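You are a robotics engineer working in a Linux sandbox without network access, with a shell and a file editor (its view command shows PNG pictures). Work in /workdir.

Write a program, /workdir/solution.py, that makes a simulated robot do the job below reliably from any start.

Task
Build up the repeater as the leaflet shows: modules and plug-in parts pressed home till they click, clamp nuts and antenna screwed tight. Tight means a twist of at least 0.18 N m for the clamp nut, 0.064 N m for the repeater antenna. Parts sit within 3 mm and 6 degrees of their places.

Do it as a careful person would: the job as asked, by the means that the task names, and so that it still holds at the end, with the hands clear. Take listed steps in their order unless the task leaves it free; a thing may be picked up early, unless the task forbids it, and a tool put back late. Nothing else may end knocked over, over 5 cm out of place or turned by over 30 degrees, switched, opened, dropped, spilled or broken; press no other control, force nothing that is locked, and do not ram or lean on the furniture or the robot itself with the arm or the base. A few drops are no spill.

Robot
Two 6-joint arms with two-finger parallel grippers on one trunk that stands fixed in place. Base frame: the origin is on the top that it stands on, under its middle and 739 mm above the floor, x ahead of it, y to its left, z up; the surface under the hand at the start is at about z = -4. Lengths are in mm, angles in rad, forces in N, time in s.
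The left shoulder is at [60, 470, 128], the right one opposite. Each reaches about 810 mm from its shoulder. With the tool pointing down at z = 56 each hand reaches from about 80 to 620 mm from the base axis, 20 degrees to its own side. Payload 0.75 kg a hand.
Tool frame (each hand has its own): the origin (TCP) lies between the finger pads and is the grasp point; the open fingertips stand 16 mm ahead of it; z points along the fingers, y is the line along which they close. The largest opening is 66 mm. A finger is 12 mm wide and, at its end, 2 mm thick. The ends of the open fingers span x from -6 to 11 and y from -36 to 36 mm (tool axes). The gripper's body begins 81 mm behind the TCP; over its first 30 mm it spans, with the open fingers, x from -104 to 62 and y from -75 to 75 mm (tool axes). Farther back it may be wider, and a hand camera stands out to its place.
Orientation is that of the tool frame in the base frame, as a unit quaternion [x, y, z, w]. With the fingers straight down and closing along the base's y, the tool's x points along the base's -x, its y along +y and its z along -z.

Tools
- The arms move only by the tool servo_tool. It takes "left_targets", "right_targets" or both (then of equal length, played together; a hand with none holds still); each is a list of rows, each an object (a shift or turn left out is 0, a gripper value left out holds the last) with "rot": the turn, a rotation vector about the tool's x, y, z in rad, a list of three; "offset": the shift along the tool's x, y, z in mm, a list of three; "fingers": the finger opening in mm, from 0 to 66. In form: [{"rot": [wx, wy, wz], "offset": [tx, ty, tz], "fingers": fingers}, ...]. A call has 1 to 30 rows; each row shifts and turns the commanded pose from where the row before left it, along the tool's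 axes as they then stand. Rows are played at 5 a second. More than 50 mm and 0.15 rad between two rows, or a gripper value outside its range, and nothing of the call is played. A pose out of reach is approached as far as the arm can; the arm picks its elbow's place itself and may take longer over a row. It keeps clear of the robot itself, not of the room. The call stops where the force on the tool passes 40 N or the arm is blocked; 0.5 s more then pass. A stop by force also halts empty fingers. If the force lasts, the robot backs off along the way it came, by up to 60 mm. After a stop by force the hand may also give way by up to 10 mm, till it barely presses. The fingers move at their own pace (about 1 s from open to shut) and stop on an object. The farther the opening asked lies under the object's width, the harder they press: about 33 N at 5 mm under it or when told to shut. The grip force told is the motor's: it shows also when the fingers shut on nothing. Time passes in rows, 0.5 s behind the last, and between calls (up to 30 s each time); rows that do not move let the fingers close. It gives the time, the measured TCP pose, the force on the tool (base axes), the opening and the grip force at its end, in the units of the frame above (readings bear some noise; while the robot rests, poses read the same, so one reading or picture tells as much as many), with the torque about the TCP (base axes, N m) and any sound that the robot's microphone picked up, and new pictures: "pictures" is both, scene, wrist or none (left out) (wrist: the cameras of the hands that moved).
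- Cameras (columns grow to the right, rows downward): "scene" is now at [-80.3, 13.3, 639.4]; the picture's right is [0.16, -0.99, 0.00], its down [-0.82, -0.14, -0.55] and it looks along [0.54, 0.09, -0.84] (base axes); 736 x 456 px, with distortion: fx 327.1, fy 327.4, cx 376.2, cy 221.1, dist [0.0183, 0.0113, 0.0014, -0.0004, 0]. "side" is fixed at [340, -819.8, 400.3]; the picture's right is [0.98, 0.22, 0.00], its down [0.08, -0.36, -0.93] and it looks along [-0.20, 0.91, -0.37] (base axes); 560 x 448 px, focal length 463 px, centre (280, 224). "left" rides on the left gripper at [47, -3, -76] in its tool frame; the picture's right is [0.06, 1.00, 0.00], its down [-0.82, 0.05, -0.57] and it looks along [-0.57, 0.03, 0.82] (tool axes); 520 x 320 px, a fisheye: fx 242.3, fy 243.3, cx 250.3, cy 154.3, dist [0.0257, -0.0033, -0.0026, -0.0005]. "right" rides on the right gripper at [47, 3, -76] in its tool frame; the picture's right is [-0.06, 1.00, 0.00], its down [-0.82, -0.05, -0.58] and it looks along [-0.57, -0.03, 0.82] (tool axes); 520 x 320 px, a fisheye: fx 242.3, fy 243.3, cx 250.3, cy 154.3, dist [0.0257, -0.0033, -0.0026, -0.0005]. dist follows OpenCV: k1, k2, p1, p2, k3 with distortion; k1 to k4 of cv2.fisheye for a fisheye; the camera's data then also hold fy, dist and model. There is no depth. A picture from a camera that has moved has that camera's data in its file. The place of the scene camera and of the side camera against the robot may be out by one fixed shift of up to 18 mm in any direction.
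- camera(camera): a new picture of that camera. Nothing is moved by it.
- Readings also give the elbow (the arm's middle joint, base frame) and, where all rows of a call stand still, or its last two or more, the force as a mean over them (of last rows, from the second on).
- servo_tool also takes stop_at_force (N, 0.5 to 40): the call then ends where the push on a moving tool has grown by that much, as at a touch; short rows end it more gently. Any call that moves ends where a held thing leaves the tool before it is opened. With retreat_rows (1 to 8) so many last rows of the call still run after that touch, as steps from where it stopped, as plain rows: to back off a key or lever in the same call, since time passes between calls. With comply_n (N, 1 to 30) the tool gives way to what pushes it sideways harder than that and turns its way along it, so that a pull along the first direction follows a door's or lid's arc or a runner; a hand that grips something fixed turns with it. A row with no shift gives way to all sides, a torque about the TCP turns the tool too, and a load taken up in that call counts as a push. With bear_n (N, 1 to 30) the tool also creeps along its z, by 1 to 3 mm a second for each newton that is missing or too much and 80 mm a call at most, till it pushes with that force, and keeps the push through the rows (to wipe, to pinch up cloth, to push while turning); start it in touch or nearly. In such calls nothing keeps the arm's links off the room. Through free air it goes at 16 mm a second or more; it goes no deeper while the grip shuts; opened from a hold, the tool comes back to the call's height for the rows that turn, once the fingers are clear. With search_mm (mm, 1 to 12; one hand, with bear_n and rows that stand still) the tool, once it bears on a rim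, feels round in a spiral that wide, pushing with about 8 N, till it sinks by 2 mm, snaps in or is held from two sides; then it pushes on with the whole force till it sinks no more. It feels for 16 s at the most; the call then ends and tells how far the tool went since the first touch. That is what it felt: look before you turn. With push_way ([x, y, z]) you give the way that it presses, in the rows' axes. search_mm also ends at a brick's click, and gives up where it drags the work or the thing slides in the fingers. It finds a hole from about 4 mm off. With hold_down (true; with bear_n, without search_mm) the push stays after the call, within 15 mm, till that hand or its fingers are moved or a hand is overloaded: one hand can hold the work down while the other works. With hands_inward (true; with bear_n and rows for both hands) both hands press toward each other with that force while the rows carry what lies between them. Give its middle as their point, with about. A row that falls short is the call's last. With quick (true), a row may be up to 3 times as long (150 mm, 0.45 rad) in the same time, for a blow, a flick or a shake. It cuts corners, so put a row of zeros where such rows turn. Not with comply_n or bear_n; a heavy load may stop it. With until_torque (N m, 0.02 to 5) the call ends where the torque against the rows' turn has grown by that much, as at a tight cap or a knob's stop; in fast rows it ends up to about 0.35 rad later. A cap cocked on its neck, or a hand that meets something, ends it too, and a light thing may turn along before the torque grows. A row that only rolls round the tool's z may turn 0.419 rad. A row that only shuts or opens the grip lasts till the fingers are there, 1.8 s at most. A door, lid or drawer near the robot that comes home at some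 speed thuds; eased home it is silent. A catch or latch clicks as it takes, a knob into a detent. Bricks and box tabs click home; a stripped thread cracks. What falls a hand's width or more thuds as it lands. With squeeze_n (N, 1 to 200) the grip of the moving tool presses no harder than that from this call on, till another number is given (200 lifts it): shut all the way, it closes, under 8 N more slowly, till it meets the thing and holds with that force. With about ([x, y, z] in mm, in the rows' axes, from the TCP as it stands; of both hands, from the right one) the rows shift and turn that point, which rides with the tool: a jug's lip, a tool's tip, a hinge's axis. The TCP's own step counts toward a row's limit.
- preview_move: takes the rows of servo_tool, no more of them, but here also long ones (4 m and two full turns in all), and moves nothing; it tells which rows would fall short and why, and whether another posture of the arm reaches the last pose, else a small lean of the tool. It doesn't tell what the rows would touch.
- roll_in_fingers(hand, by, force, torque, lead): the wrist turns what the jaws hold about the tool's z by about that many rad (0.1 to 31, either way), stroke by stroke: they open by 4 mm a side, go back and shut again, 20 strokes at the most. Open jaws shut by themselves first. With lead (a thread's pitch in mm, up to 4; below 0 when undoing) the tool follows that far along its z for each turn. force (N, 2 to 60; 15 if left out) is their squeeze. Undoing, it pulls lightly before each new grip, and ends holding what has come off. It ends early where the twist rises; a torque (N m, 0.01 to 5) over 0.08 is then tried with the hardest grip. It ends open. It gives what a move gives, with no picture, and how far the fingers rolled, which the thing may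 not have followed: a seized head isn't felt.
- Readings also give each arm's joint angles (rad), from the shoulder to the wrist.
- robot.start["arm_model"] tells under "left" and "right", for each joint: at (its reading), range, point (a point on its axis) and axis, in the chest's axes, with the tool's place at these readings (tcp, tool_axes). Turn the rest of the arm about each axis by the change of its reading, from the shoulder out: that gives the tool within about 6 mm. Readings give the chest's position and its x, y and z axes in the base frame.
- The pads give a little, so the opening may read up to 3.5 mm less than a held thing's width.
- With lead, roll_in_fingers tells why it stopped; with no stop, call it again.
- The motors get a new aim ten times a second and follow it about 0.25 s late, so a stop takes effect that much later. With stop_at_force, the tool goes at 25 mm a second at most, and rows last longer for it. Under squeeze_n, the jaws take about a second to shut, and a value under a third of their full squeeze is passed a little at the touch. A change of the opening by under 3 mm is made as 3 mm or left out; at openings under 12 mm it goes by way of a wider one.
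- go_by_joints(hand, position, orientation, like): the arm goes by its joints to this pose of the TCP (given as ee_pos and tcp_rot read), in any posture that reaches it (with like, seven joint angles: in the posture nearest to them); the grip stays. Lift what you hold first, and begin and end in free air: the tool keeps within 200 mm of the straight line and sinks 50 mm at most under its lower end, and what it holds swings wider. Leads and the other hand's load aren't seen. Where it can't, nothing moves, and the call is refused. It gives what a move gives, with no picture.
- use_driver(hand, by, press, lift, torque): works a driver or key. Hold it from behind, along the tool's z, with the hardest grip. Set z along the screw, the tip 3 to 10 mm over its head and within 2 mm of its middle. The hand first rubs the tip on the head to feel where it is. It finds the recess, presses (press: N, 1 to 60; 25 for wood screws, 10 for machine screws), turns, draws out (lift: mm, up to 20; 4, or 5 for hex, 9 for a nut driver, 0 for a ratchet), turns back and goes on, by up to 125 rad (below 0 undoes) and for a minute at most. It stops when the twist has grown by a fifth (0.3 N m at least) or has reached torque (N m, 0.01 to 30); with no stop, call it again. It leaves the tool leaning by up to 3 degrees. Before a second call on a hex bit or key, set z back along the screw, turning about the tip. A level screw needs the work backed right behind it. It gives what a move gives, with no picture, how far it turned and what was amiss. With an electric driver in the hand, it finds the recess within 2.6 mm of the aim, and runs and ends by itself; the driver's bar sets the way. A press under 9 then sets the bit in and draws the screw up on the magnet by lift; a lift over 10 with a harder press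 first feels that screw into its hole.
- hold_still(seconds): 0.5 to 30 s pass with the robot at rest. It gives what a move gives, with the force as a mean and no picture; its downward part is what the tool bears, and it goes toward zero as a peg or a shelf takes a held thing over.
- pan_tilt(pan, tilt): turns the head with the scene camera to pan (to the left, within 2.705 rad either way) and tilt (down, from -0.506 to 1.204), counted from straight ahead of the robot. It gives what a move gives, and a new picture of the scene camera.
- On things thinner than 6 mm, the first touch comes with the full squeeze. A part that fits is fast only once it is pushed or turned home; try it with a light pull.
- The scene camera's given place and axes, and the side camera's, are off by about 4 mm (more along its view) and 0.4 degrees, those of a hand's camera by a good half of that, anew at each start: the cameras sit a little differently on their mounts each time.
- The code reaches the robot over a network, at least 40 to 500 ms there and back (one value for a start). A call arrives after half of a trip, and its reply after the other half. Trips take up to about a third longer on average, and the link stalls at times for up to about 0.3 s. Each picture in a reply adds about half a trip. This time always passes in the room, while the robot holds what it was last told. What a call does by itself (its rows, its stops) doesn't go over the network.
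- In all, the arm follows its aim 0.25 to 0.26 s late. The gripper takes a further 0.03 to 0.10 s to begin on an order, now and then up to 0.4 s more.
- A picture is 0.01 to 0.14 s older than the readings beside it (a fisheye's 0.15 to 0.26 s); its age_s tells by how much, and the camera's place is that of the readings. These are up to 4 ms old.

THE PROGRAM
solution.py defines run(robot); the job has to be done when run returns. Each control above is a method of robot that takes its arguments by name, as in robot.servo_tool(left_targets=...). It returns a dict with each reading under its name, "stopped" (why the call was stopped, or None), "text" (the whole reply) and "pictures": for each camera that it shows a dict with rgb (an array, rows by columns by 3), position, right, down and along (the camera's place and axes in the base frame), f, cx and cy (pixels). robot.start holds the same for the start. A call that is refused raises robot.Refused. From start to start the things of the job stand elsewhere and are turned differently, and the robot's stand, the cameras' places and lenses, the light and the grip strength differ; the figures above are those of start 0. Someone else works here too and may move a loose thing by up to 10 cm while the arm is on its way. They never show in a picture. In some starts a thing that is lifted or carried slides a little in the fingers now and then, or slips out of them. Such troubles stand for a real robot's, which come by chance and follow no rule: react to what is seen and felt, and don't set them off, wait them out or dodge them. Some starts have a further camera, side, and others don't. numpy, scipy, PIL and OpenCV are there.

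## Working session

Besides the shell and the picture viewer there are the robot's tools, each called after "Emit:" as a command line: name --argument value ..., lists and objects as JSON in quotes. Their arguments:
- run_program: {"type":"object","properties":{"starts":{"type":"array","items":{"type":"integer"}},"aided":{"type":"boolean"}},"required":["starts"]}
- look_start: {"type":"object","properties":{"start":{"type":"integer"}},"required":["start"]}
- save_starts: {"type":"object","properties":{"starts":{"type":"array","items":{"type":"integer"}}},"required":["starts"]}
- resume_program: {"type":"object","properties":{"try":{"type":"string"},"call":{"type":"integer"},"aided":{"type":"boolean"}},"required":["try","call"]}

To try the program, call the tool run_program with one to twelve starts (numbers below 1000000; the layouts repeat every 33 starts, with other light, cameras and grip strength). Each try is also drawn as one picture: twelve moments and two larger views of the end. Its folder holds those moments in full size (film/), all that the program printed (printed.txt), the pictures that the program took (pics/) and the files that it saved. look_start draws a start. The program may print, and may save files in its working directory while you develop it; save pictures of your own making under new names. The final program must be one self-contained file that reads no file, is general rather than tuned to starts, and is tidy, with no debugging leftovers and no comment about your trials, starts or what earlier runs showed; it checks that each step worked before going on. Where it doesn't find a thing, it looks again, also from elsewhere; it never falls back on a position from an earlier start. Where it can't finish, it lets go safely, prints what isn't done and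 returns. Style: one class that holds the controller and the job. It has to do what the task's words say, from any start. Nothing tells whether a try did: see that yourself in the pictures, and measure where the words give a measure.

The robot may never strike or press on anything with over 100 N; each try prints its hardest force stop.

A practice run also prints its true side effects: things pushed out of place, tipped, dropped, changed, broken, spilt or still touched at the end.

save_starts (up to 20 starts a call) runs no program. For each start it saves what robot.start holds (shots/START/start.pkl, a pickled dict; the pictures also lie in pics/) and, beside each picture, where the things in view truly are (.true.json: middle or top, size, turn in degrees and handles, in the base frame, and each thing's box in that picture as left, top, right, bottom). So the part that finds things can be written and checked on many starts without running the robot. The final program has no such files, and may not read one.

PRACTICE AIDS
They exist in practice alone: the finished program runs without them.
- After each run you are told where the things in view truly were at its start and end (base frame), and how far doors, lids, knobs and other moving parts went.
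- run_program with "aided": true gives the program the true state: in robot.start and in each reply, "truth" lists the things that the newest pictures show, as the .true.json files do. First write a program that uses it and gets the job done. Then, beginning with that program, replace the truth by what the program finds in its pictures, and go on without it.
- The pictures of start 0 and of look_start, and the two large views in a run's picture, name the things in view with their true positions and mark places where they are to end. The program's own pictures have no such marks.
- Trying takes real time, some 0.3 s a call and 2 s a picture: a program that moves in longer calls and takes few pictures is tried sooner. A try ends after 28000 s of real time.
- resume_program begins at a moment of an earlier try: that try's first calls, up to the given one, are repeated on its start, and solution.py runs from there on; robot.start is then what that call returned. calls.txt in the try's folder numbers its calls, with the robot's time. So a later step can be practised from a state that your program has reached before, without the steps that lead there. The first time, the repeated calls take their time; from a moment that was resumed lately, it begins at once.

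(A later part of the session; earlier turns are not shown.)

```bash
cd /workdir && cat src/p3_vision.py
```

```text
# ---------------------------------------------------------------- pictures

PAINTS = {
    "red": (145, 40, 34), "blue": (42, 76, 153), "green": (40, 104, 50), "yellow": (196, 157, 30),
    "orange": (180, 74, 28), "purple": (92, 52, 135), "teal": (36, 112, 110), "pink": (190, 92, 125),
    "brown": (88, 54, 38), "beige": (182, 163, 120), "gold": (170, 140, 78),
    "light": None, "dark": None, "any": None,
}
PAINT_NAMES = list(PAINTS)


def make_view(picture):
    """A picture with its lens and the camera's pose as the robot reads it."""
    left, _, right = np.linalg.svd(np.stack([picture[k] for k in ("right", "down", "along")], 1))
    rgb, fisheye = np.asarray(picture["rgb"], np.float32), picture.get("model") == "fisheye"
    v, u = np.indices(rgb.shape[:2])
    return Record(
        rgb=rgb, soft=cv2.GaussianBlur(rgb, (0, 0), 0.7), pose=pose_of(picture["position"], left @ right),
        focal=np.array([picture["f"], picture.get("fy", picture["f"])]), centre=np.array([picture["cx"], picture["cy"]]),
        dist=np.array(picture.get("dist", np.zeros(5)), float), fisheye=fisheye, slopes={}, lenient=False,
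        clear=np.hypot(u - picture["cx"], v - picture["cy"]) * fisheye < 1.09 * picture["f"])


def project(view, points):
    """Pixels of points that are given in the camera's frame."""
    x, y, z = np.moveaxis(points, -1, 0)
    k = view.dist
    if view.fisheye:
        r = np.hypot(x, y) + 1e-9
        angle = np.minimum(np.arctan2(r, z), 1.6)
        a2 = angle * angle
        gain = angle * (1 + a2 * (k[0] + a2 * (k[1] + a2 * (k[2] + a2 * k[3])))) / r
        u, v = x * gain, y * gain
    else:
        x, y = x / np.maximum(z, 1), y / np.maximum(z, 1)
        r2 = np.minimum(x * x + y * y, 3.5)
        gain = 1 + r2 * (k[0] + r2 * (k[1] + r2 * k[4]))
        u = x * gain + 2 * k[2] * x * y + k[3] * (r2 + 2 * x * x)
        v = y * gain + k[2] * (r2 + 2 * y * y) + 2 * k[3] * x * y
    return np.stack([u, v], -1) * view.focal + view.centre


def pixels_of(view, points):
    return project(view, place(inverse(view.pose), points))


def rays_of(view, pixels):
    """Directions in the base frame along which pixels look."""
    matrix = np.array([[view.focal[0], 0, view.centre[0]], [0, view.focal[1], view.centre[1]], [0, 0, 1]])
    undistort = cv2.fisheye.undistortPoints if view.fisheye else cv2.undistortPoints
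    flat = undistort(np.asarray(pixels, float).reshape(-1, 1, 2), matrix, view.dist).reshape(-1, 2)
    return unit(np.c_[flat, np.ones(len(flat))] @ view.pose[:3, :3].T)


def on_level(view, pixels, height):
    rays = rays_of(view, pixels)
    return view.pose[:3, 3] + rays * (height - view.pose[2, 3]) / np.minimum(rays[:, 2:], -1e-3)


def lookup(image, pixels):
    """Values of the nearest pixels; zero outside the image."""
    u, v = np.rint(pixels[..., 0]).astype(int), np.rint(pixels[..., 1]).astype(int)
    inside = (u >= 2) & (v >= 2) & (u < image.shape[1] - 2) & (v < image.shape[0] - 2)
    return image[v * inside, u * inside] * inside


def sample(image, pixels):
    return cv2.remap(image, pixels.astype(np.float32), None, cv2.INTER_LINEAR, borderMode=cv2.BORDER_REPLICATE)


def chroma(rgb):
    """Hue and saturation as a complex number that shading leaves alone."""
    r, g, b = np.moveaxis(np.asarray(rgb, np.float32), -1, 0)
    return (r - (g + b) / 2 + 0.866j * (g - b)) / (r + g + b + 25)


def likeness(rgb, paint):
    """Is about one higher on the paint than beside it."""
    if PAINTS[paint] is None:
        return np.log(rgb.mean(-1) + 12) * (-3 if paint == "dark" else 3)
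    ratio = chroma(rgb) / chroma(PAINTS[paint])
    return np.clip(1.3 * (ratio.real - 2 * np.maximum(abs(ratio.imag) - 0.1, 0)), 0, 1.2)


# ---------------------------------------------------------------- models

def strokes(start, end, front, back, paint, radius=0.0, spacing=2.5):
    """Samples of an edge that shows while its front face is seen and its back face is not."""
    start, end = np.array(start, float), np.array(end, float)
    length = np.linalg.norm(end - start)
    count = int(np.clip(round(length / spacing), 1, 16))
    points = start + np.outer((np.arange(count) + 0.8) / (count + 0.6), end - start)
    rest = np.r_[unit(end - start), front, back, radius, length / count, PAINT_NAMES.index(paint)]
    return np.c_[points, np.tile(rest, (count, 1))]


def model(*pieces):
    """Edges to fit and boxes that fill space, of several pieces together."""
    edges = []
    for piece in pieces:
        others = [box for other in pieces if other is not piece and piece.boxes for box in other.boxes]
        points, others = piece.edges[:, None, :3], np.reshape(others, (-1, 2, 3))
        edges.append(piece.edges[~((points > others[:, 0] - 0.2) & (points < others[:, 1] + 0.2)).all(2).any(1)])
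    boxes = [box for piece in pieces for box in piece.boxes]
    return Record(edges=np.vstack(edges), boxes=boxes, radius=norm(np.abs(boxes).max(1)).max() + 2)


def mark(corners, paint):
    """A flat patch; its corners run anticlockwise as it is seen."""
    corners = np.array(corners, float)
    normal = unit(np.cross(corners[1] - corners[0], corners[2] - corners[1]))
    return Record(boxes=[], edges=np.vstack(
        [strokes(a, b, normal, -normal, paint, spacing=2) for a, b in zip(corners, np.roll(corners, -1, 0))]))


def oblong(middle, width, height, paint, across=EX, up=EY):
    return mark([middle + i * width / 2 * across + j * height / 2 * up
                 for i, j in ((-1, -1), (1, -1), (1, 1), (-1, 1))], paint)


def disc(middle, diameter, paint, up=EY):
    count = int(np.clip(diameter * 1.5, 10, 24))
    angles = np.arange(count)[:, None] * 2 * np.pi / count
    return mark(middle + diameter / 2 / np.cos(np.pi / count) * (np.cos(angles) * EX + np.sin(angles) * up), paint)


def solid(low, high):
    return Record(edges=np.zeros((0, 15)), boxes=[np.array([low, high], float)])


def block(width, depth, foot, top, paint, rounding=0.0, x=0.0, y=0.0):
    """A box with rounded edges."""
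    middle, half = np.array([x, y, (foot + top) / 2]), np.array([width, depth, top - foot]) / 2
    edges = []
    for front, back in itertools.permutations([EX, EY, EZ, -EX, -EY, -EZ], 2):
        along = np.cross(front, back)
        if along.any():
            centre, reach = middle + (front + back) * (half - rounding), along * (half - rounding)
            edges.append(strokes(centre - reach, centre + reach, front, back, paint, rounding))
    return Record(edges=np.vstack(edges), boxes=[np.array([middle - half, middle + half])])


def rod(diameter, foot, top, paint, x=0.0, y=0.0):
    """An upright cylinder."""
    low, high, radius = np.array([x, y, foot]), np.array([x, y, top]), diameter / 2
    edges = [strokes(a, b, 0 * EX, 0 * EX, paint, radius, 2) for a, b in ((low, high), (high, low))]
    for end, facing in ((high, 1), (low, -1)):
        near = disc(end, diameter, paint, facing * EY).edges
        near[:, 9:12] = unit(near[:, :3] - end)
        far = np.c_[near[:, :3], -near[:, 3:6], near[:, 9:12], near[:, 6:9], near[:, 12:]]
        edges += [near, far]
    half = np.array([radius, radius, 0])
    return Record(edges=np.vstack(edges), boxes=[np.array([low - half, high + half])])


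def hidden(eye, points, boxes, margin, inside):
    """Which points have a box, grown by the margin, between them and the eye, or else lie inside one if that counts."""
    way = 1 / (eye - points + 1e-9).T
    result = np.zeros(len(points), bool)
    for low, high in boxes:
        near, far = (low - margin - points).T * way, (high + margin - points).T * way
        enter, leave = np.maximum.reduce(list(np.minimum(near, far))), np.minimum.reduce(list(np.maximum(near, far)))
        result |= (enter < leave) & ((leave if inside else enter) > 0) & (enter < 1)
    return result


def unhidden(eye, points, hiders):
    """Which points the eye sees past the (model, pose) hiders."""
    seen = np.ones(len(points), bool)
    if not len(points):
        return seen
    middle = points.mean(0)
    way, breadth = eye - middle, norm(points - middle).max()
    for shape, pose in hiders:
        offset = pose[:3, 3] - middle
        if norm(offset - way * np.clip(offset @ way / (way @ way), 0, 1)) < breadth + shape.radius:
            into = inverse(pose)
            seen &= ~hidden(place(into, eye), place(into, points), shape.boxes, 1.0, True)
    return seen


def outline(sight):
    """The edge samples of a model that a view shows, and how they move with the model."""
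    view, edges = sight.view, sight.model.edges
    pose = inverse(sight.camera) @ sight.pose
    eye = inverse(pose)[:3, 3]
    gaze = unit(edges[:, :3] - eye)
    front, back = dot(gaze, edges[:, 6:9]), dot(gaze, edges[:, 9:12])
    flat = dot(edges[:, 6:9], edges[:, 9:12]) < -0.9
    shown = (front <= np.where(flat, -0.2, 0)) & (back >= 0)
    edges, gaze = edges[shown], gaze[shown]
    outward = unit(np.cross(gaze, edges[:, 3:6]))
    own = edges[:, :3] + outward * edges[:, 12:13]
    points = place(pose, own)
    pixels = project(view, points)
    keep = lookup(view.clear, pixels) & ~hidden(eye, own, sight.model.boxes, 0.15, False)
    keep[keep] = unhidden(sight.camera[:3, 3], place(sight.pose, own[keep]), sight.hiders)
    edges, points, pixels = edges[keep], points[keep], pixels[keep]
    flow = np.stack([project(view, points + 0.01 * axis) - pixels for axis in np.eye(3)], -1) / 0.01
    tangent = np.einsum("nij,nj->ni", flow, edges[:, 3:6] @ pose[:3, :3].T)
    flow = np.concatenate([flow, np.cross((points - pose[:3, 3])[:, None], flow)], -1)
    return Record(pixels=pixels, normals=unit(np.c_[-tangent[:, 1], tangent[:, 0]]), flow=flow,
                  weights=np.minimum(np.linalg.norm(tangent, axis=1) * edges[:, 13] / 4, 1),
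                  paints=edges[:, 14].astype(int))


def find_edges(view, line, reach):
    """How far along its normal each sample's edge lies in the picture, and how clear it is."""
    span = int(np.ceil(reach.max())) + 4
    steps = np.arange(-span, span + 0.1, 0.5)
    colours = sample(view.soft, line.pixels[:, None] + line.normals[:, None] * steps[:, None])
    fall = np.zeros(colours.shape[:2])
    for index in np.unique(line.paints):
        level = likeness(colours[line.paints == index], PAINT_NAMES[index])
        drop = level[:, :-6] - level[:, 6:]
        fall[line.paints == index, 3:-3] = abs(drop) if PAINT_NAMES[index] == "any" else drop
    if view.lenient:
        change = norm(np.log((colours[:, :-6] + 12) / (colours[:, 6:] + 12)))
        fall[:, 3:-3] = np.maximum(fall[:, 3:-3], 0.5 * np.tanh(2.5 * change))
    peak = (fall >= np.roll(fall, 1, 1)) & (fall >= np.roll(fall, -1, 1)) & (abs(steps) <= reach[:, None])
    merit = np.where(peak, np.tanh(1.5 * fall) * np.exp(-0.7 * (steps / reach[:, None]) ** 2), 0)
    rows = np.arange(len(merit))
    best = np.clip(merit.argmax(1), 6, len(steps) - 7)
    near = colours[rows[:, None], best[:, None] + np.arange(-6, 7)]
    level = dot(near, (near[:, 3] - near[:, 9])[:, None])
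    slope = level[:, :-2] - level[:, 2:]
    top = slope[:, 2:-2].argmax(1) + 2
    before, at, after = (slope[rows, top + k] for k in (-1, 0, 1))
    fine = np.clip(0.5 * (before - after) / np.minimum(before - 2 * at + after, -1e-6), -1, 1)
    clarity = np.clip((fall[rows, best] - 0.12) / 0.35, 0, 1) * (merit[rows, best] > 0)
    return steps[best] + 0.5 * (top - 5 + fine), clarity


def edge_field(view, paint):
    """For each pixel the direction in which the paint ends nearby, as a complex number."""
    if paint not in view.slopes:
        level = cv2.GaussianBlur(likeness(view.soft, paint).astype(np.float32), (0, 0), 1.3)
        slope = -(cv2.Sobel(level, -1, 1, 0) + 1j * cv2.Sobel(level, -1, 0, 1))
        view.slopes[paint] = (slope / np.hypot(abs(slope), 0.7) * view.clear).astype(np.complex64)
    return view.slopes[paint]


def agreement(view, line, shifts, skip):
    """How much of an outline lies on edges after each shift of its samples, of which some are skipped."""
    pixels, normals, weights, paints = (a[::skip] for a in (line.pixels, line.normals, line.weights, line.paints))
    score, pixels = np.zeros(len(shifts)), pixels + shifts
    for index in np.unique(paints):
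        some = paints == index
        slope = lookup(edge_field(view, PAINT_NAMES[index]), pixels[:, some]) * (normals[some] @ [1, -1j])
        along = abs(slope.real) if PAINT_NAMES[index] == "any" else slope.real
        score += np.maximum(along - abs(slope.imag), 0) @ weights[some] * skip
    return score


def rough_guesses(sights, lines, flows, count):
    """The likeliest parameters, from a grid along the directions that move the picture most."""
    flow = np.concatenate(flows)
    _, sizes, ways = np.linalg.svd(flow.reshape(-1, flow.shape[-1]) / np.sqrt(len(flow)), full_matrices=False)
    wide = min(int((sizes > 1.6).sum()), 4)
    if not wide:
        return [np.zeros(flow.shape[-1])]
    pitch = max(2.2, (np.prod(5 * sizes[:wide]) / 24000) ** (1 / wide))
    axes = [np.arange(-int(2.6 * size / pitch), int(2.6 * size / pitch) + 1) * pitch for size in sizes[:wide]]
    grid = np.stack(np.meshgrid(*axes), -1).reshape(-1, wide)
    grid = grid[np.linalg.norm(grid / sizes[:wide], axis=1) <= 2.9]
    trials = (grid / sizes[:wide]) @ ways[:wide]
    score, skip = np.zeros(len(trials)), 1 + len(flow) // 170
    for sight, line, flow in zip(sights, lines, flows):
        score += agreement(sight.view, line, np.tensordot(trials, flow[::skip], (1, 2)), skip)
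    score = score / (sum(line.weights.sum() for line in lines) + 1e-9) - 0.006 * dot(trials, trials)
    guesses, floor = [], 0.7 * score.max()
    while len(guesses) < count and (not guesses or score.max() > floor):
        best = score.argmax()
        guesses.append(trials[best])
        score[np.linalg.norm(grid - grid[best], axis=1) < 2.5 * pitch] = -np.inf
    return guesses


def sight_of(view, shape, pose, camera=None, hiders=()):
    """A model at a pose as a view should show it; hiders are (model, pose) pairs."""
    return Record(view=view, model=shape, pose=pose, camera=view.pose if camera is None else camera, hiders=hiders)


def fit(sights_at, spread, tries=3):
    """Finds the parameters for which the sights that sights_at() lists match their pictures.

    The spread tells how far the parameters may be from zero: one deviation for each, or a
    root of their covariance. The share in the result is the part of the edges that was found.
    """
    root = np.diag(spread) if np.ndim(spread) == 1 else np.asarray(spread)
    size = root.shape[1]

    def relative(scaled):
        return [inverse(sight.camera) @ sight.pose for sight in sights_at(root @ scaled)]

    base = relative(np.zeros(size))
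    moves = np.stack([[difference(a, b) * 1e3 for a, b in zip(relative(1e-3 * axis), base)]
                      for axis in np.eye(size)], -1)

    def settle(scaled):
        for reach in (6, 4, 3, 2.5, 2.5):
            tolerance = max(0.3 * reach, 0.8)
            stiffness, pull = np.zeros((size, size)), np.zeros(size)
            found, sought = [], []
            for sight, move in zip(sights_at(root @ scaled), moves):
                line = outline(sight)
                sought.append(line.weights.sum())
                if not len(line.pixels):
                    found.append(0.0)
                    continue
                gaps, clarity = find_edges(sight.view, line, np.full(len(line.pixels), reach))
                slopes = np.einsum("ni,nij->nj", line.normals, line.flow) @ move
                weights = line.weights * clarity / (1 + (gaps / tolerance) ** 2) ** (1 if reach > 3 else 2)
                weights = weights / (0.25 + 0.01 * weights.sum())
                stiffness += slopes.T @ (slopes * weights[:, None])
                pull += slopes.T @ (gaps * weights)
                found.append((line.weights * clarity / (1 + (gaps / 1.2) ** 4)).sum())
            scaled = scaled + np.linalg.solve(stiffness + np.eye(size), pull - scaled)
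        found, sought = np.array(found), np.array(sought)
        return Record(x=root @ scaled, cov=root @ np.linalg.inv(stiffness + np.eye(size)) @ root.T,
                      share=found.sum() / (sought.sum() + 1), shares=found / (sought + 1),
                      found=found, sought=sought, strain=np.linalg.norm(scaled))

    sights = sights_at(np.zeros(len(root)))
    lines = [outline(sight) for sight in sights]
    guesses = [np.zeros(size)]
    if tries and sum(len(line.pixels) for line in lines):
        guesses = rough_guesses(sights, lines, [line.flow @ move for line, move in zip(lines, moves)], tries)
    return max(map(settle, guesses), key=lambda result: result.share - 0.004 * result.strain ** 2)



def plan_of(view, frame, xs, ys):
    """The picture redrawn from above on the frame's xy plane, and where the view has that plane clear."""
    x, y = np.meshgrid(xs, ys)
    points = place(inverse(view.pose) @ frame, np.c_[x.ravel(), y.ravel(), 0 * x.ravel()]).reshape(*x.shape, 3)
    pixels = project(view, points)
    return sample(view.rgb, pixels), lookup(view.clear, pixels) & (points[..., 2] > 0)


def cover(view, hulls, margin):
    """Marks the convex hulls of sets of points, in the camera's frame, as not clear."""
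    covered = np.zeros(view.clear.shape, np.uint8)
    for points in hulls:
        cv2.fillConvexPoly(covered, cv2.convexHull(np.rint(project(view, points)).astype(np.int32)), 1)
    view.clear &= cv2.dilate(covered, cv2.getStructuringElement(cv2.MORPH_ELLIPSE, (2 * margin + 1,) * 2)) == 0
    view.slopes.clear()
```

```bash
cd /workdir && cat src/p4_things.py src/p5_kit.py
```

```text
# ---------------------------------------------------------------- the bench and the kit
# The bench's frame and the chassis's lie on the table under the chassis: x to the right, y to the rear.

def at(x, y, z):
    return np.array([x, y, z], float)


BAYS = {"red": -78, "blue": -26, "green": 26, "yellow": 78}
BAY_FLOOR, CHASSIS_TOP, MODULE_TOP, STUD_TOP = 12.0, 40.0, 72.0, 88.3
POST_X, POST_Y, BAR_REST = 116.0, 46.0, 12.0
SOCKET = at(117.8, -50.1, 50.5)
TRAY_AT = at(300, 10, 18)


def chassis_model():
    pieces = [solid((-136, y - 7, 0), (136, y + 7, CHASSIS_TOP - 0.6)) for y in (-68.5, 67.5)]
    ribs = np.r_[-136, np.add.outer(list(BAYS.values()), (-16.8, 16.8)).ravel(), 136]
    pieces += [solid((a, -75, 0), (b, 75, CHASSIS_TOP - 0.6)) for a, b in ribs.reshape(-1, 2)]
    for paint, x in BAYS.items():
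        pieces += [oblong(at(x, -0.9, CHASSIS_TOP - 0.5), 33.7, 122.1, "dark"), oblong(at(x, 0, 13), 8.5, 60.5, "light"),
                   oblong(at(x, -75.6, 32.5), 32.4, 9.1, paint, up=EZ)]
    for x in (-POST_X, POST_X):
        pieces += [disc(at(x, POST_Y, MODULE_TOP + 0.3), 14.1, "light"),
                   solid((x - 6, POST_Y - 6, 0), (x + 6, POST_Y + 6, MODULE_TOP)),
                   solid((x - 2.3, POST_Y - 2.3, 0), (x + 2.3, POST_Y + 2.3, STUD_TOP))]
    return model(*pieces, disc(SOCKET, 18.2, "light"), solid(SOCKET - (8, 8, 12), SOCKET + (8, 8, 0)),
                 solid(SOCKET - (2.5, 2.5, 0), SOCKET + (2.5, 2.5, 9)), solid((-136, -75, 0), (136, 75, BAY_FLOOR - 0.5)))


def tray_model():
    pieces = [oblong(TRAY_AT, 240, 209.8, "light"), solid(TRAY_AT - (120, 105, 18), TRAY_AT + (120, 105, 0))]
    pieces += [disc(TRAY_AT + (x + dx, -80.1, 0), 6.7, "dark") for x in (-90, -30, 30) for dx in (-17, 17)]
    pieces += [oblong(TRAY_AT + (x, -27, 0), 14.1, 7, "dark") for x in (-90, -30, 30, 90)]
    return model(*pieces, *(oblong(TRAY_AT + (x, 26, 0), 22.2, 5, "dark") for x in (-90, -30)))


def fingers_model(width):
    """The edges of the fingers that their own camera sees against what lies behind."""
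    edges = []
    for ends in ([(14.84, 15, -14), (8.58, 2.53, 16.37)], [(8.58, 0, 16.37), (-1.09, 0, 16.38)],
                 [(-1.09, 0, 16.38), (-17.57, 4.48, -30)]):
        ends = np.array(ends) + width / 2 * EY
        edges += [strokes(*pair, 0 * EX, 0 * EX, "dark", spacing=1.5) for pair in (ends, ends[::-1] * (1, -1, 1))]
    return Record(edges=np.vstack(edges), boxes=[])


CHASSIS, TRAY = chassis_model(), tray_model()
TABLE = model(solid((-1500, -1500, -100), (1500, 1500, 0)))
ROOM = model(solid((-800, -900, 0), (-600, 500, 900)), solid((-800, 362, 0), (1500, 600, 900)))
OTHER_KIT = model(solid((485, -48, 0), (730, 92, 22)), solid((485, -85, 15), (730, 115, 50)),
                  solid((640, -90, 0), (730, 110, 90)), solid((715, -150, 0), (1400, 400, 330)))
LEAFLET = model(solid((-215, 0, -120), (215, 300, 0)))
LEAFLET_AT = shift(0, 152, 0) @ turn("x", 56 * DEG)
STAND = model(solid((-50, -50, 0), (50, 50, 60)), solid((-25, -58, 0), (25, 58, 45)), solid((-58, -25, 0), (58, 25, 45)),
              solid((-200, -30, 0), (28, 30, 200)), solid((-250, -60, 200), (0, 60, 720)),
              *(solid((-190, y - 70, 0), (130, y + 70, 80)) for y in (-470, 470)),
              *(solid((15, y - 55, 0), (105, y + 55, 170)) for y in (-470, 470)),
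              *(solid((-200, y - 104, -20), (160, y + 104, 3)) for y in (-470, 470)))


def pinches(frame, width, points, angles, depths, final=True, cost=0.0):
    """Grasps that close along a frame's y, come from its z turned by an angle, and reach a depth past a point.

    Each row holds the tool's pose in the part's frame, the width, a cost and whether the part can be
    seated from it. Earlier points and depths are preferred.
    """
    rows = []
    for (i, point), angle, (k, depth), flip in itertools.product(enumerate(points), angles, enumerate(depths), (0, np.pi)):
        pose = shift(*point) @ frame @ turn("y", np.pi + angle * DEG) @ turn("z", flip) @ shift(*(depth * EZ - FINGER_TIP))
        rows.append(np.r_[pose.ravel(), width, cost + 0.35 * i + 0.3 * k, final])
    return np.array(rows)


def fits_hand(shape, rows):
    """Which grasps keep the hand off the part, and the fingertips too when it stands off."""
    poses, body = rows[:, :16].reshape(-1, 4, 4), [(shape, np.eye(4))]
    return ((clearance(balls_at(poses, HAND_BALLS), body) > 8)
            & (clearance(balls_at(poses, finger_balls(rows[0, 16] + 4)), body) > 1)
            & (clearance(balls_at(poses @ shift(z=-STANDOFF), finger_balls(0)), body) > 6))


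STANDOFF = 48.0
ACROSS_X, ACROSS_Y, ACROSS_Z = turn("z", np.pi / 2), np.eye(4), turn("x", np.pi / 2)
UPRIGHT, UPSIDE_DOWN = np.eye(4), turn("x", np.pi)
ON_BACK, ON_FRONT = turn("x", -np.pi / 2), turn("x", np.pi / 2)
ON_LEFT, ON_RIGHT = turn("y", -np.pi / 2), turn("y", np.pi / 2)


def part_of(name, kind, paint, shape, seat, depth, grasps, rests, turns, spots=()):
    """A part of the kit: its seat in the chassis's frame, how deep it goes in, and in how many turns it looks alike."""
    low, high = np.min(shape.boxes, (0, 1)), np.max(shape.boxes, (0, 1))
    corners = np.array(list(itertools.product(*zip(low, high))))
    skin = np.array(list(itertools.product(*(np.linspace(a, b, int((b - a) / 16) + 2) for a, b in zip(low, high)))))
    middle, grasps = (low + high) / 2, np.vstack([rows[fits_hand(shape, rows)] for rows in grasps])
    slant = np.arccos(unit(place(grasps[:, :16].reshape(-1, 4, 4), HAND_CAMERA))[:, 2]) / DEG
    views = 0.04 * np.maximum(abs(slant - 34) - 16, 0) + 5 * (slant > 55)
    return Record(
        proud={"module": 10.0, "nut": depth, "antenna": depth}.get(kind, 2.0), lift=75.0 if kind == "module" else 40.0,
        name=name, kind=kind, paint=paint, model=shape, seat=shift(*seat), depth=depth, spots=np.reshape(spots, (-1, 7)),
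        middle=middle, size=high - low, top=high[2], balls=np.c_[skin, np.zeros(len(skin))],
        rests=[shift(z=-place(rest, corners - middle)[:, 2].min()) @ rest @ shift(*-middle) for rest in rests],
        twins=turn("z", np.arange(turns) * 2 * np.pi / turns),
        grasps=Record(poses=grasps[:, :16].reshape(-1, 4, 4), widths=grasps[:, 16], costs=grasps[:, 17],
                      final=grasps[:, 18] > 0, views=views),
        stands=[], holder=None, pose=None, seated=False)


def module(name, paint, slot):
    body = block(32, 119.3, 2.5, 59.9, paint, 0.9)
    body.edges = body.edges[body.edges[:, 8] > -0.5]
    at_foot = body.edges[:, 11] < -0.5
    body.edges[at_foot, 9:12] = -body.edges[at_foot, 6:9]
    body.boxes = solid((-16, -60, 0), (16, 60, 60)).boxes
    pieces = [body, oblong(at(0, 32.7, 60), 24.8, 6.3, "dark"), oblong(at(0, -60, 46.1), 29.8, 9.3, "light", up=EZ)]
    pieces += [disc(at(x, -60, z), 4, "light", EZ) for x in (-11, 11) for z in (34.1, 55)]
    pieces += [oblong(at(16 * side, 0, 30), 70.2, 30.3, "light", side * EY, EZ) for side in (-1, 1)]
    pieces += [disc(at(x, LINK_Y, 60), 5.3, "dark") for x in (-9, 9) if abs(BAYS[paint] + x) < 80]
    pieces += [oblong(at(0, FRONT_Y, 60), *slot, "dark"),
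               rod(4.3, 60, 70, "light", y=REAR_Y) if paint == "green" else oblong(at(0, REAR_Y, 60), *slot, "dark")]
    spots = [(x, 60 * side, z, 0, side, 0, side) for x in (-8, -4, 0, 4, 8) for z in (44, 48) for side in (-1, 1)]
    spots += [(x, y, 30 + 30 * side, 0, 0, side, side) for x in (-8, 8) for y in (-38, -25, 0, 25, 42) for side in (-1, 1)]
    grasps = [pinches(ACROSS_X, 32, [(0, 0, 42), (0, -18, 42), (0, 18, 42)], range(-180, 180, 10), [3]),
              pinches(ACROSS_Z, 60, [(0, -4, 30), (0, -30, 30), (0, 34, 30)], range(0, 360, 10), [3, -4], final=False)]
    return part_of(name, "module", paint, model(*pieces), (BAYS[paint], 0, BAY_FLOOR), CHASSIS_TOP - BAY_FLOOR, grasps,
                   [ON_LEFT, ON_RIGHT, UPRIGHT, UPSIDE_DOWN, ON_BACK, ON_FRONT], 1, spots)


def plug(name, kind, paint, shape, x, y, body, depth):
    """A flat plug-in part; its frame lies under the middle of its body."""
    width, thickness, height = body
    span = height if kind == "link" else height + depth
    grasps = [pinches(ACROSS_X, width, [(0, 0, height - d) for d in (11, 8.5, 6)], np.arange(-135, 136, 7.5), [4, 2, 0]),
              pinches(ACROSS_Y, thickness, [(0, 0, height - 12)], range(-30, 31, 15), [0], cost=0.3),
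              pinches(ACROSS_Z, span, [(0, 0, height - span / 2)], range(0, 360, 15), [3, 1], final=False, cost=1.5)]
    part = part_of(name, kind, paint, shape, (x, y, MODULE_TOP), depth, grasps, [ON_BACK, ON_LEFT, UPSIDE_DOWN], 2)
    part.rests, part.stands = part.rests[:1], part.rests[1:] + [UPRIGHT]
    return part


def link(name, paint, x):
    shape = model(block(43.8, 11.7, 0, 19.8, paint, 2.3), *(rod(4.2, -9.7, 0, "gold", x) for x in (-17, 17)))
    return plug(name, "link", paint, shape, x, LINK_Y, (44, 12, 20), 10)


def fuse(name, y):
    shape = model(block(25.8, 9, 0, 19.9, "beige", 1), block(20.3, 3.7, -8, 1.5, "light", 1.5))
    return plug(name, "fuse", "beige", shape, BAYS["red"], y, (26, 9, 20), 8)


def crystal(name, paint, bay, y):
    flange = [oblong(at(0, 5.7 * side, 1), 20.7, 2.9, "light", -side * EX, EZ) for side in (-1, 1)]
    shape = model(block(19.5, 10.3, -0.5, 23.4, paint, 2.5), *flange, block(12, 5.7, -8.4, 1, "gold", 1.5),
                  solid((-10, -5.5, 0), (10, 5.5, 2)))
    return plug(name, "crystal", paint, shape, BAYS[bay], y, (20, 11, 24), 8)


def plan_key():
    shape = model(block(18, 9.2, 0, 34.2, "red", 2.5), block(12, 5.7, -8.4, 1, "gold", 1.5))
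    part = plug("plan key", "key", "red", shape, BAYS["green"], FRONT_Y, (18, 9, 34), 8)
    part.holder = TRAY_AT + (90, -80, 0)
    return part


def knob():
    grasps = [pinches(ACROSS_X, 20, [(0, 0, 9)], np.arange(-180, 180, 7.5), [4, 1])]
    return part_of("squelch knob", "knob", "dark", model(rod(19.3, 0, 17.6, "dark")), (BAYS["green"], REAR_Y, MODULE_TOP), 10,
                   grasps, [UPRIGHT, ON_BACK], 24)


def nut(name, x):
    shape = model(disc(at(0, 0, 14), 24.9, "any"), disc(at(0, 0, 14), 6, "dark"), solid((-12.5, -12.5, 0), (12.5, 12.5, 14)))
    grasps = [pinches(ACROSS_X, 25, [(0, 0, 7)], range(-45, 46, 15), [3.5, 2, 0])]
    return part_of(name, "nut", "light", shape, (x, POST_Y, MODULE_TOP + 10), STUD_TOP - MODULE_TOP - 10, grasps, [UPRIGHT], 24)


def antenna():
    shape = model(rod(12.3, 12, 84, "dark"), rod(15, 0, 12, "dark"))
    grasps = [pinches(ACROSS_X, 12, [(0, 0, 60), (0, 0, 45)], range(-75, 76, 15), [3])]
    part = part_of("antenna", "antenna", "dark", shape, SOCKET, 3.5, grasps, [ON_BACK], 24)
    part.stands, part.holder = [shift(z=-12)], TRAY_AT + (90, 80, 0)
    return part


def clamp_bar():
    shape = model(oblong(at(0, 0, 10), 255.5, 15.4, "light"), solid((-128, -8, 0), (128, 8, 10)),
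                  *(disc(at(x, 0, 10), 6.6, "dark") for x in (-POST_X, POST_X)))
    grasps = [pinches(ACROSS_Y, 16, [(0, 0, 5), (-15, 0, 5), (15, 0, 5)], range(-30, 31, 10), [2.5, 1])]
    return part_of("clamp bar", "bar", "light", shape, (0, POST_Y, MODULE_TOP), STUD_TOP - MODULE_TOP, grasps, [UPRIGHT], 2)


LINK_Y, FRONT_Y, REAR_Y = -48, -16, 14


def kit():
    """The parts in the leaflet's order."""
    return [module("power module", "red", (21.4, 4.5)), module("receiver module", "blue", (12.7, 6.1)),
            module("control module", "green", (12.7, 6.1)), module("transmitter module", "yellow", (12.7, 6.1)),
            clamp_bar(), nut("left clamp nut", -POST_X), nut("right clamp nut", POST_X),
            link("orange link", "orange", -52), link("white link", "light", 0), link("black link", "dark", 52),
            fuse("rear fuse", REAR_Y), fuse("front fuse", FRONT_Y),
            crystal("teal crystal", "teal", "blue", REAR_Y), crystal("purple crystal", "purple", "blue", FRONT_Y),
            crystal("brown crystal", "brown", "yellow", REAR_Y), crystal("pink crystal", "pink", "yellow", FRONT_Y),
            knob(), plan_key(), antenna()]
```

```bash
cd /workdir && cat src/p5b_find.py
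```

```text
RESTING, LEANING = np.array([3, 3, 0.9, 0.01, 0.01, 0.08]), np.array([3, 3, 2.5, 0.2, 0.2, 0.1])
GRID = 4.0


def glance(view, shape, pose, reach, hiders=(), plane=(EX, EY)):
    """Slides a model in a plane by up to the reach; gives the best agreement with the picture, and its pose."""
    line = outline(sight_of(view, shape, pose, hiders=hiders))
    if len(line.pixels) < 8:
        return 0.0, pose
    pitch = 2.0 / np.median(norm(line.flow[:, 0, :3]))
    steps = np.arange(-int(reach / pitch), int(reach / pitch) + 1) * pitch
    slides = np.stack(np.meshgrid(steps, steps), -1).reshape(-1, 2) @ plane
    skip = 1 + len(line.pixels) // 90
    scores = agreement(view, line, np.tensordot(slides @ view.pose[:3, :3], line.flow[::skip, :, :3], (1, 2)), skip)
    return scores.max() / (line.weights.sum() + 3), shift(*slides[scores.argmax()]) @ pose


def markings(view, part, pose, hiders):
    """How well the painted and the bare spots bear out a module's front and its top, each from -1 to 1."""
    points, normals = place(pose, part.spots[:, :3]), part.spots[:, 3:6] @ pose[:3, :3].T
    pixels, eye, bare = pixels_of(view, points), view.pose[:3, 3], chroma((100, 96, 82))
    seen = (dot(unit(eye - points), normals) > 0.25) & lookup(view.clear, pixels) & unhidden(eye, points, hiders)
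    strength = ((chroma(sample(view.soft, pixels[None])[0]) - bare) / (chroma(PAINTS[part.paint]) - bare)).real
    votes, axes = seen * np.clip((strength - 0.23) / 0.14, -1, 1) * part.spots[:, 6], abs(part.spots[:, 4:6])
    return votes @ axes / (1 + seen @ axes)


def coloured(view, part, pose):
    """The share of the part's body that shows its paint."""
    low, high = part.model.boxes[0]
    pixels = pixels_of(view, place(pose, low + (high - low) * np.array(list(itertools.product(*[(0.1, 0.37, 0.63, 0.9)] * 3)))))
    paint = chroma(PAINTS[part.paint] or (100, 98, 93))
    off = chroma(sample(view.soft, pixels[None])[0]) - paint
    ratio, seen = 1 + off / paint, lookup(view.clear, pixels)
    alike = (abs(off) < 0.055) | ((abs(np.angle(ratio)) < 0.25) & (abs(ratio) > 0.3) & (abs(ratio) < 1.5))
    return (alike & seen).sum() / (seen.sum() + 1)


def refit(view, part, pose, spread, hiders=(), tries=2):
    """The part's pose near a guess; the spread is that of shifts of its middle and of turns about it."""
    middle, back = pose @ shift(*part.middle), shift(*-part.middle)
    result = fit(lambda x: [sight_of(view, part.model, nudged(middle, x) @ back, hiders=hiders)], spread, tries)
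    result.pose = nudged(middle, result.x) @ back
    return result


def best_of(view, part, poses, reach, spread, hiders=(), plane=(EX, EY), unlikely=lambda pose: 0):
    """The best fit from the few poses that look likeliest at a glance."""
    guesses = sorted((glance(view, part.model, pose, reach, hiders, plane) for pose in poses),
                     key=lambda guess: unlikely(guess[1]) - guess[0])
    return max((refit(view, part, pose, spread, hiders, 0) for _, pose in guesses[:5]),
               key=lambda result: result.share - unlikely(result.pose))


def recognise(view, part, feet, reach, hiders=(), guesses=()):
    """The likeliest way for the part to rest near one of some points on its supports."""
    boxlike, poses = part.kind == "module", list(guesses)
    for foot, rest in itertools.product(feet, part.rests[::1 + boxlike] + part.stands):
        turns = 2 if boxlike else len(part.twins) if abs(rest[2, 2]) > 0.9 else 1
        poses += list(shift(*foot) @ turn("z", np.arange(0, 6.28 / turns, min(0.27, 12 / part.size.max()))) @ rest)

    def unlikely(pose):
        return 0.15 * (part.holder is None and max(pose[2, :3] @ rest[2, :3] for rest in part.rests) < 0.7)

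    best = best_of(view, part, poses, reach, RESTING, hiders, unlikely=unlikely)
    if best.share < 0.75:
        leaning = refit(view, part, best.pose, LEANING, hiders, 3)
        best = leaning if leaning.share > best.share + 0.15 else best
    if boxlike:
        flips = [best.pose @ shift(z=30) @ turn(axis, np.pi) @ shift(z=-30) for axis in "xyz"]
        results = [best] + [refit(view, part, flip, RESTING, hiders, 0) for flip in flips]
        best = max(results, key=lambda result: result.share + 0.15 * markings(view, part, result.pose, hiders).sum())
    best.share *= min(1, 0.4 + 1.5 * coloured(view, part, best.pose))
    best.sure = not boxlike or markings(view, part, best.pose, hiders).min() > 0.45
    return best


def on_top(points, supports):
    """The points, raised or lowered to the highest of the (model, pose) supports at each."""
    level = np.full(points.shape[:-1], -np.inf)
    for shape, pose in supports:
        x, y, _ = np.moveaxis(place(inverse(pose), points), -1, 0)
        for low, high in shape.boxes:
            over = (x > low[0]) & (x < high[0]) & (y > low[1]) & (y < high[1])
            level[over] = np.maximum(level[over], pose[2, 3] + high[2])
    return np.concatenate([points[..., :2], level[..., None]], -1)


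def drape(view, ground, hiders):
    """The view's colours on a grid of points, and how much each of them counts."""
    points = place(inverse(view.pose), ground)
    pixels = project(view, points)
    seen = lookup(view.clear, pixels) & (points[..., 2] > 0)
    seen[seen] = unhidden(view.pose[:3, 3], ground[seen], hiders)
    steepness = (view.pose[2, 3] - ground[..., 2]) / norm(points)
    return sample(view.soft, pixels), np.float32(seen * np.maximum(steepness - 0.3, 0) * (300 / norm(points)) ** 2)


def paint_map(drapes, ground, paint):
    """How much each point of the grid stands out in the paint from its surroundings at the same height."""
    total, tiers = 0, np.rint(ground[..., 2] - ground[..., 2].min())
    gain = np.where((tiers == TRAY_AT[2]) & (paint == "light"), 4, 1)
    plain = PAINTS[paint] is None or paint in ("beige", "brown")
    for colours, weights in drapes:
        level = np.float32(likeness(colours, paint))
        for tier, limit in itertools.product(np.unique(tiers), (np.inf, 1, 0.5) if plain else ()):
            some = np.float32((tiers == tier) & (weights > 0) & (abs(level) < limit))
            level -= (tiers == tier) * cv2.blur(level * some, (31, 31)) / (cv2.blur(some, (31, 31)) + 1e-4)
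        total += weights * np.clip(gain * level, 0, 1.5)
    return total / (sum(weights for _, weights in drapes) + 0.01)


def blobs(image, part, count):
    """The cells of a paint map in which the part's footprint stands out most; longer streaks don't count."""
    width, length = np.sort(part.size)[1:] / 2 / GRID
    x, y = np.mgrid[(slice(-int(length) - 4, int(length) + 5),) * 2]
    yaws = np.arange(0, np.pi, min(0.2, 0.6 * width / length))[:, None, None]
    along, across = abs(x * np.cos(yaws) + y * np.sin(yaws)), abs(y * np.cos(yaws) - x * np.sin(yaws))
    image = image - np.max([cv2.morphologyEx(image, cv2.MORPH_OPEN, np.uint8(line))
                            for line in (along < length + 3.5) & (across < 0.5)], 0)
    score = np.zeros_like(image)
    for out in np.maximum(along - length, across - width):
        inner, ring = out < 0, (out > 1) & (out < 4)
        score = np.maximum(score, cv2.filter2D(image, -1, inner / inner.sum() - 0.8 * ring / ring.sum()))
    peaks = np.argwhere((score == ndimage.maximum_filter(score, int(width + length) + 1)) & (score > 0.06))
    return peaks[np.argsort(-score[tuple(peaks.T)])[:count]]


def find_grip(view, part, tool, grip, expected):
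    """How a part sits in the fingers, and whether it has left the grip that it had."""
    spread = np.kron(np.eye(2), tool[:3, :3]) * [1.5, 0.6, 1.5, 0.012, 0.02, 0.012]
    result = refit(view, part, tool @ grip, spread)
    if result.share > expected - 0.08 and result.strain < 2.5:
        return result, False
    x, z, angle = (a.ravel() for a in np.meshgrid(range(-18, 19, 6), range(-12, 25, 6), np.arange(-24, 25, 8) * DEG))
    pivot = tool @ shift(*PAD)
    poses = pivot @ shift(x, 0, z) @ turn("y", angle) @ shift(*-PAD) @ grip
    poses = poses[(abs(place(inverse(poses), pivot[:3, 3]) - part.middle) < part.size / 2 + 7).all(1)]

    def unlikely(pose):
        step = step_of(inverse(pivot) @ pose @ inverse(grip) @ shift(*PAD))
        return 0.004 * norm(step[:3]) + 0.4 * norm(step[3:])

    slid = best_of(view, part, poses, 3.5, spread * [2, 1, 2, 1, 2.5, 1], plane=tool[:3, :3:2].T, unlikely=unlikely)
    return slid if slid.share - unlikely(slid.pose) > result.share - unlikely(result.pose) + 0.03 else result, True
```

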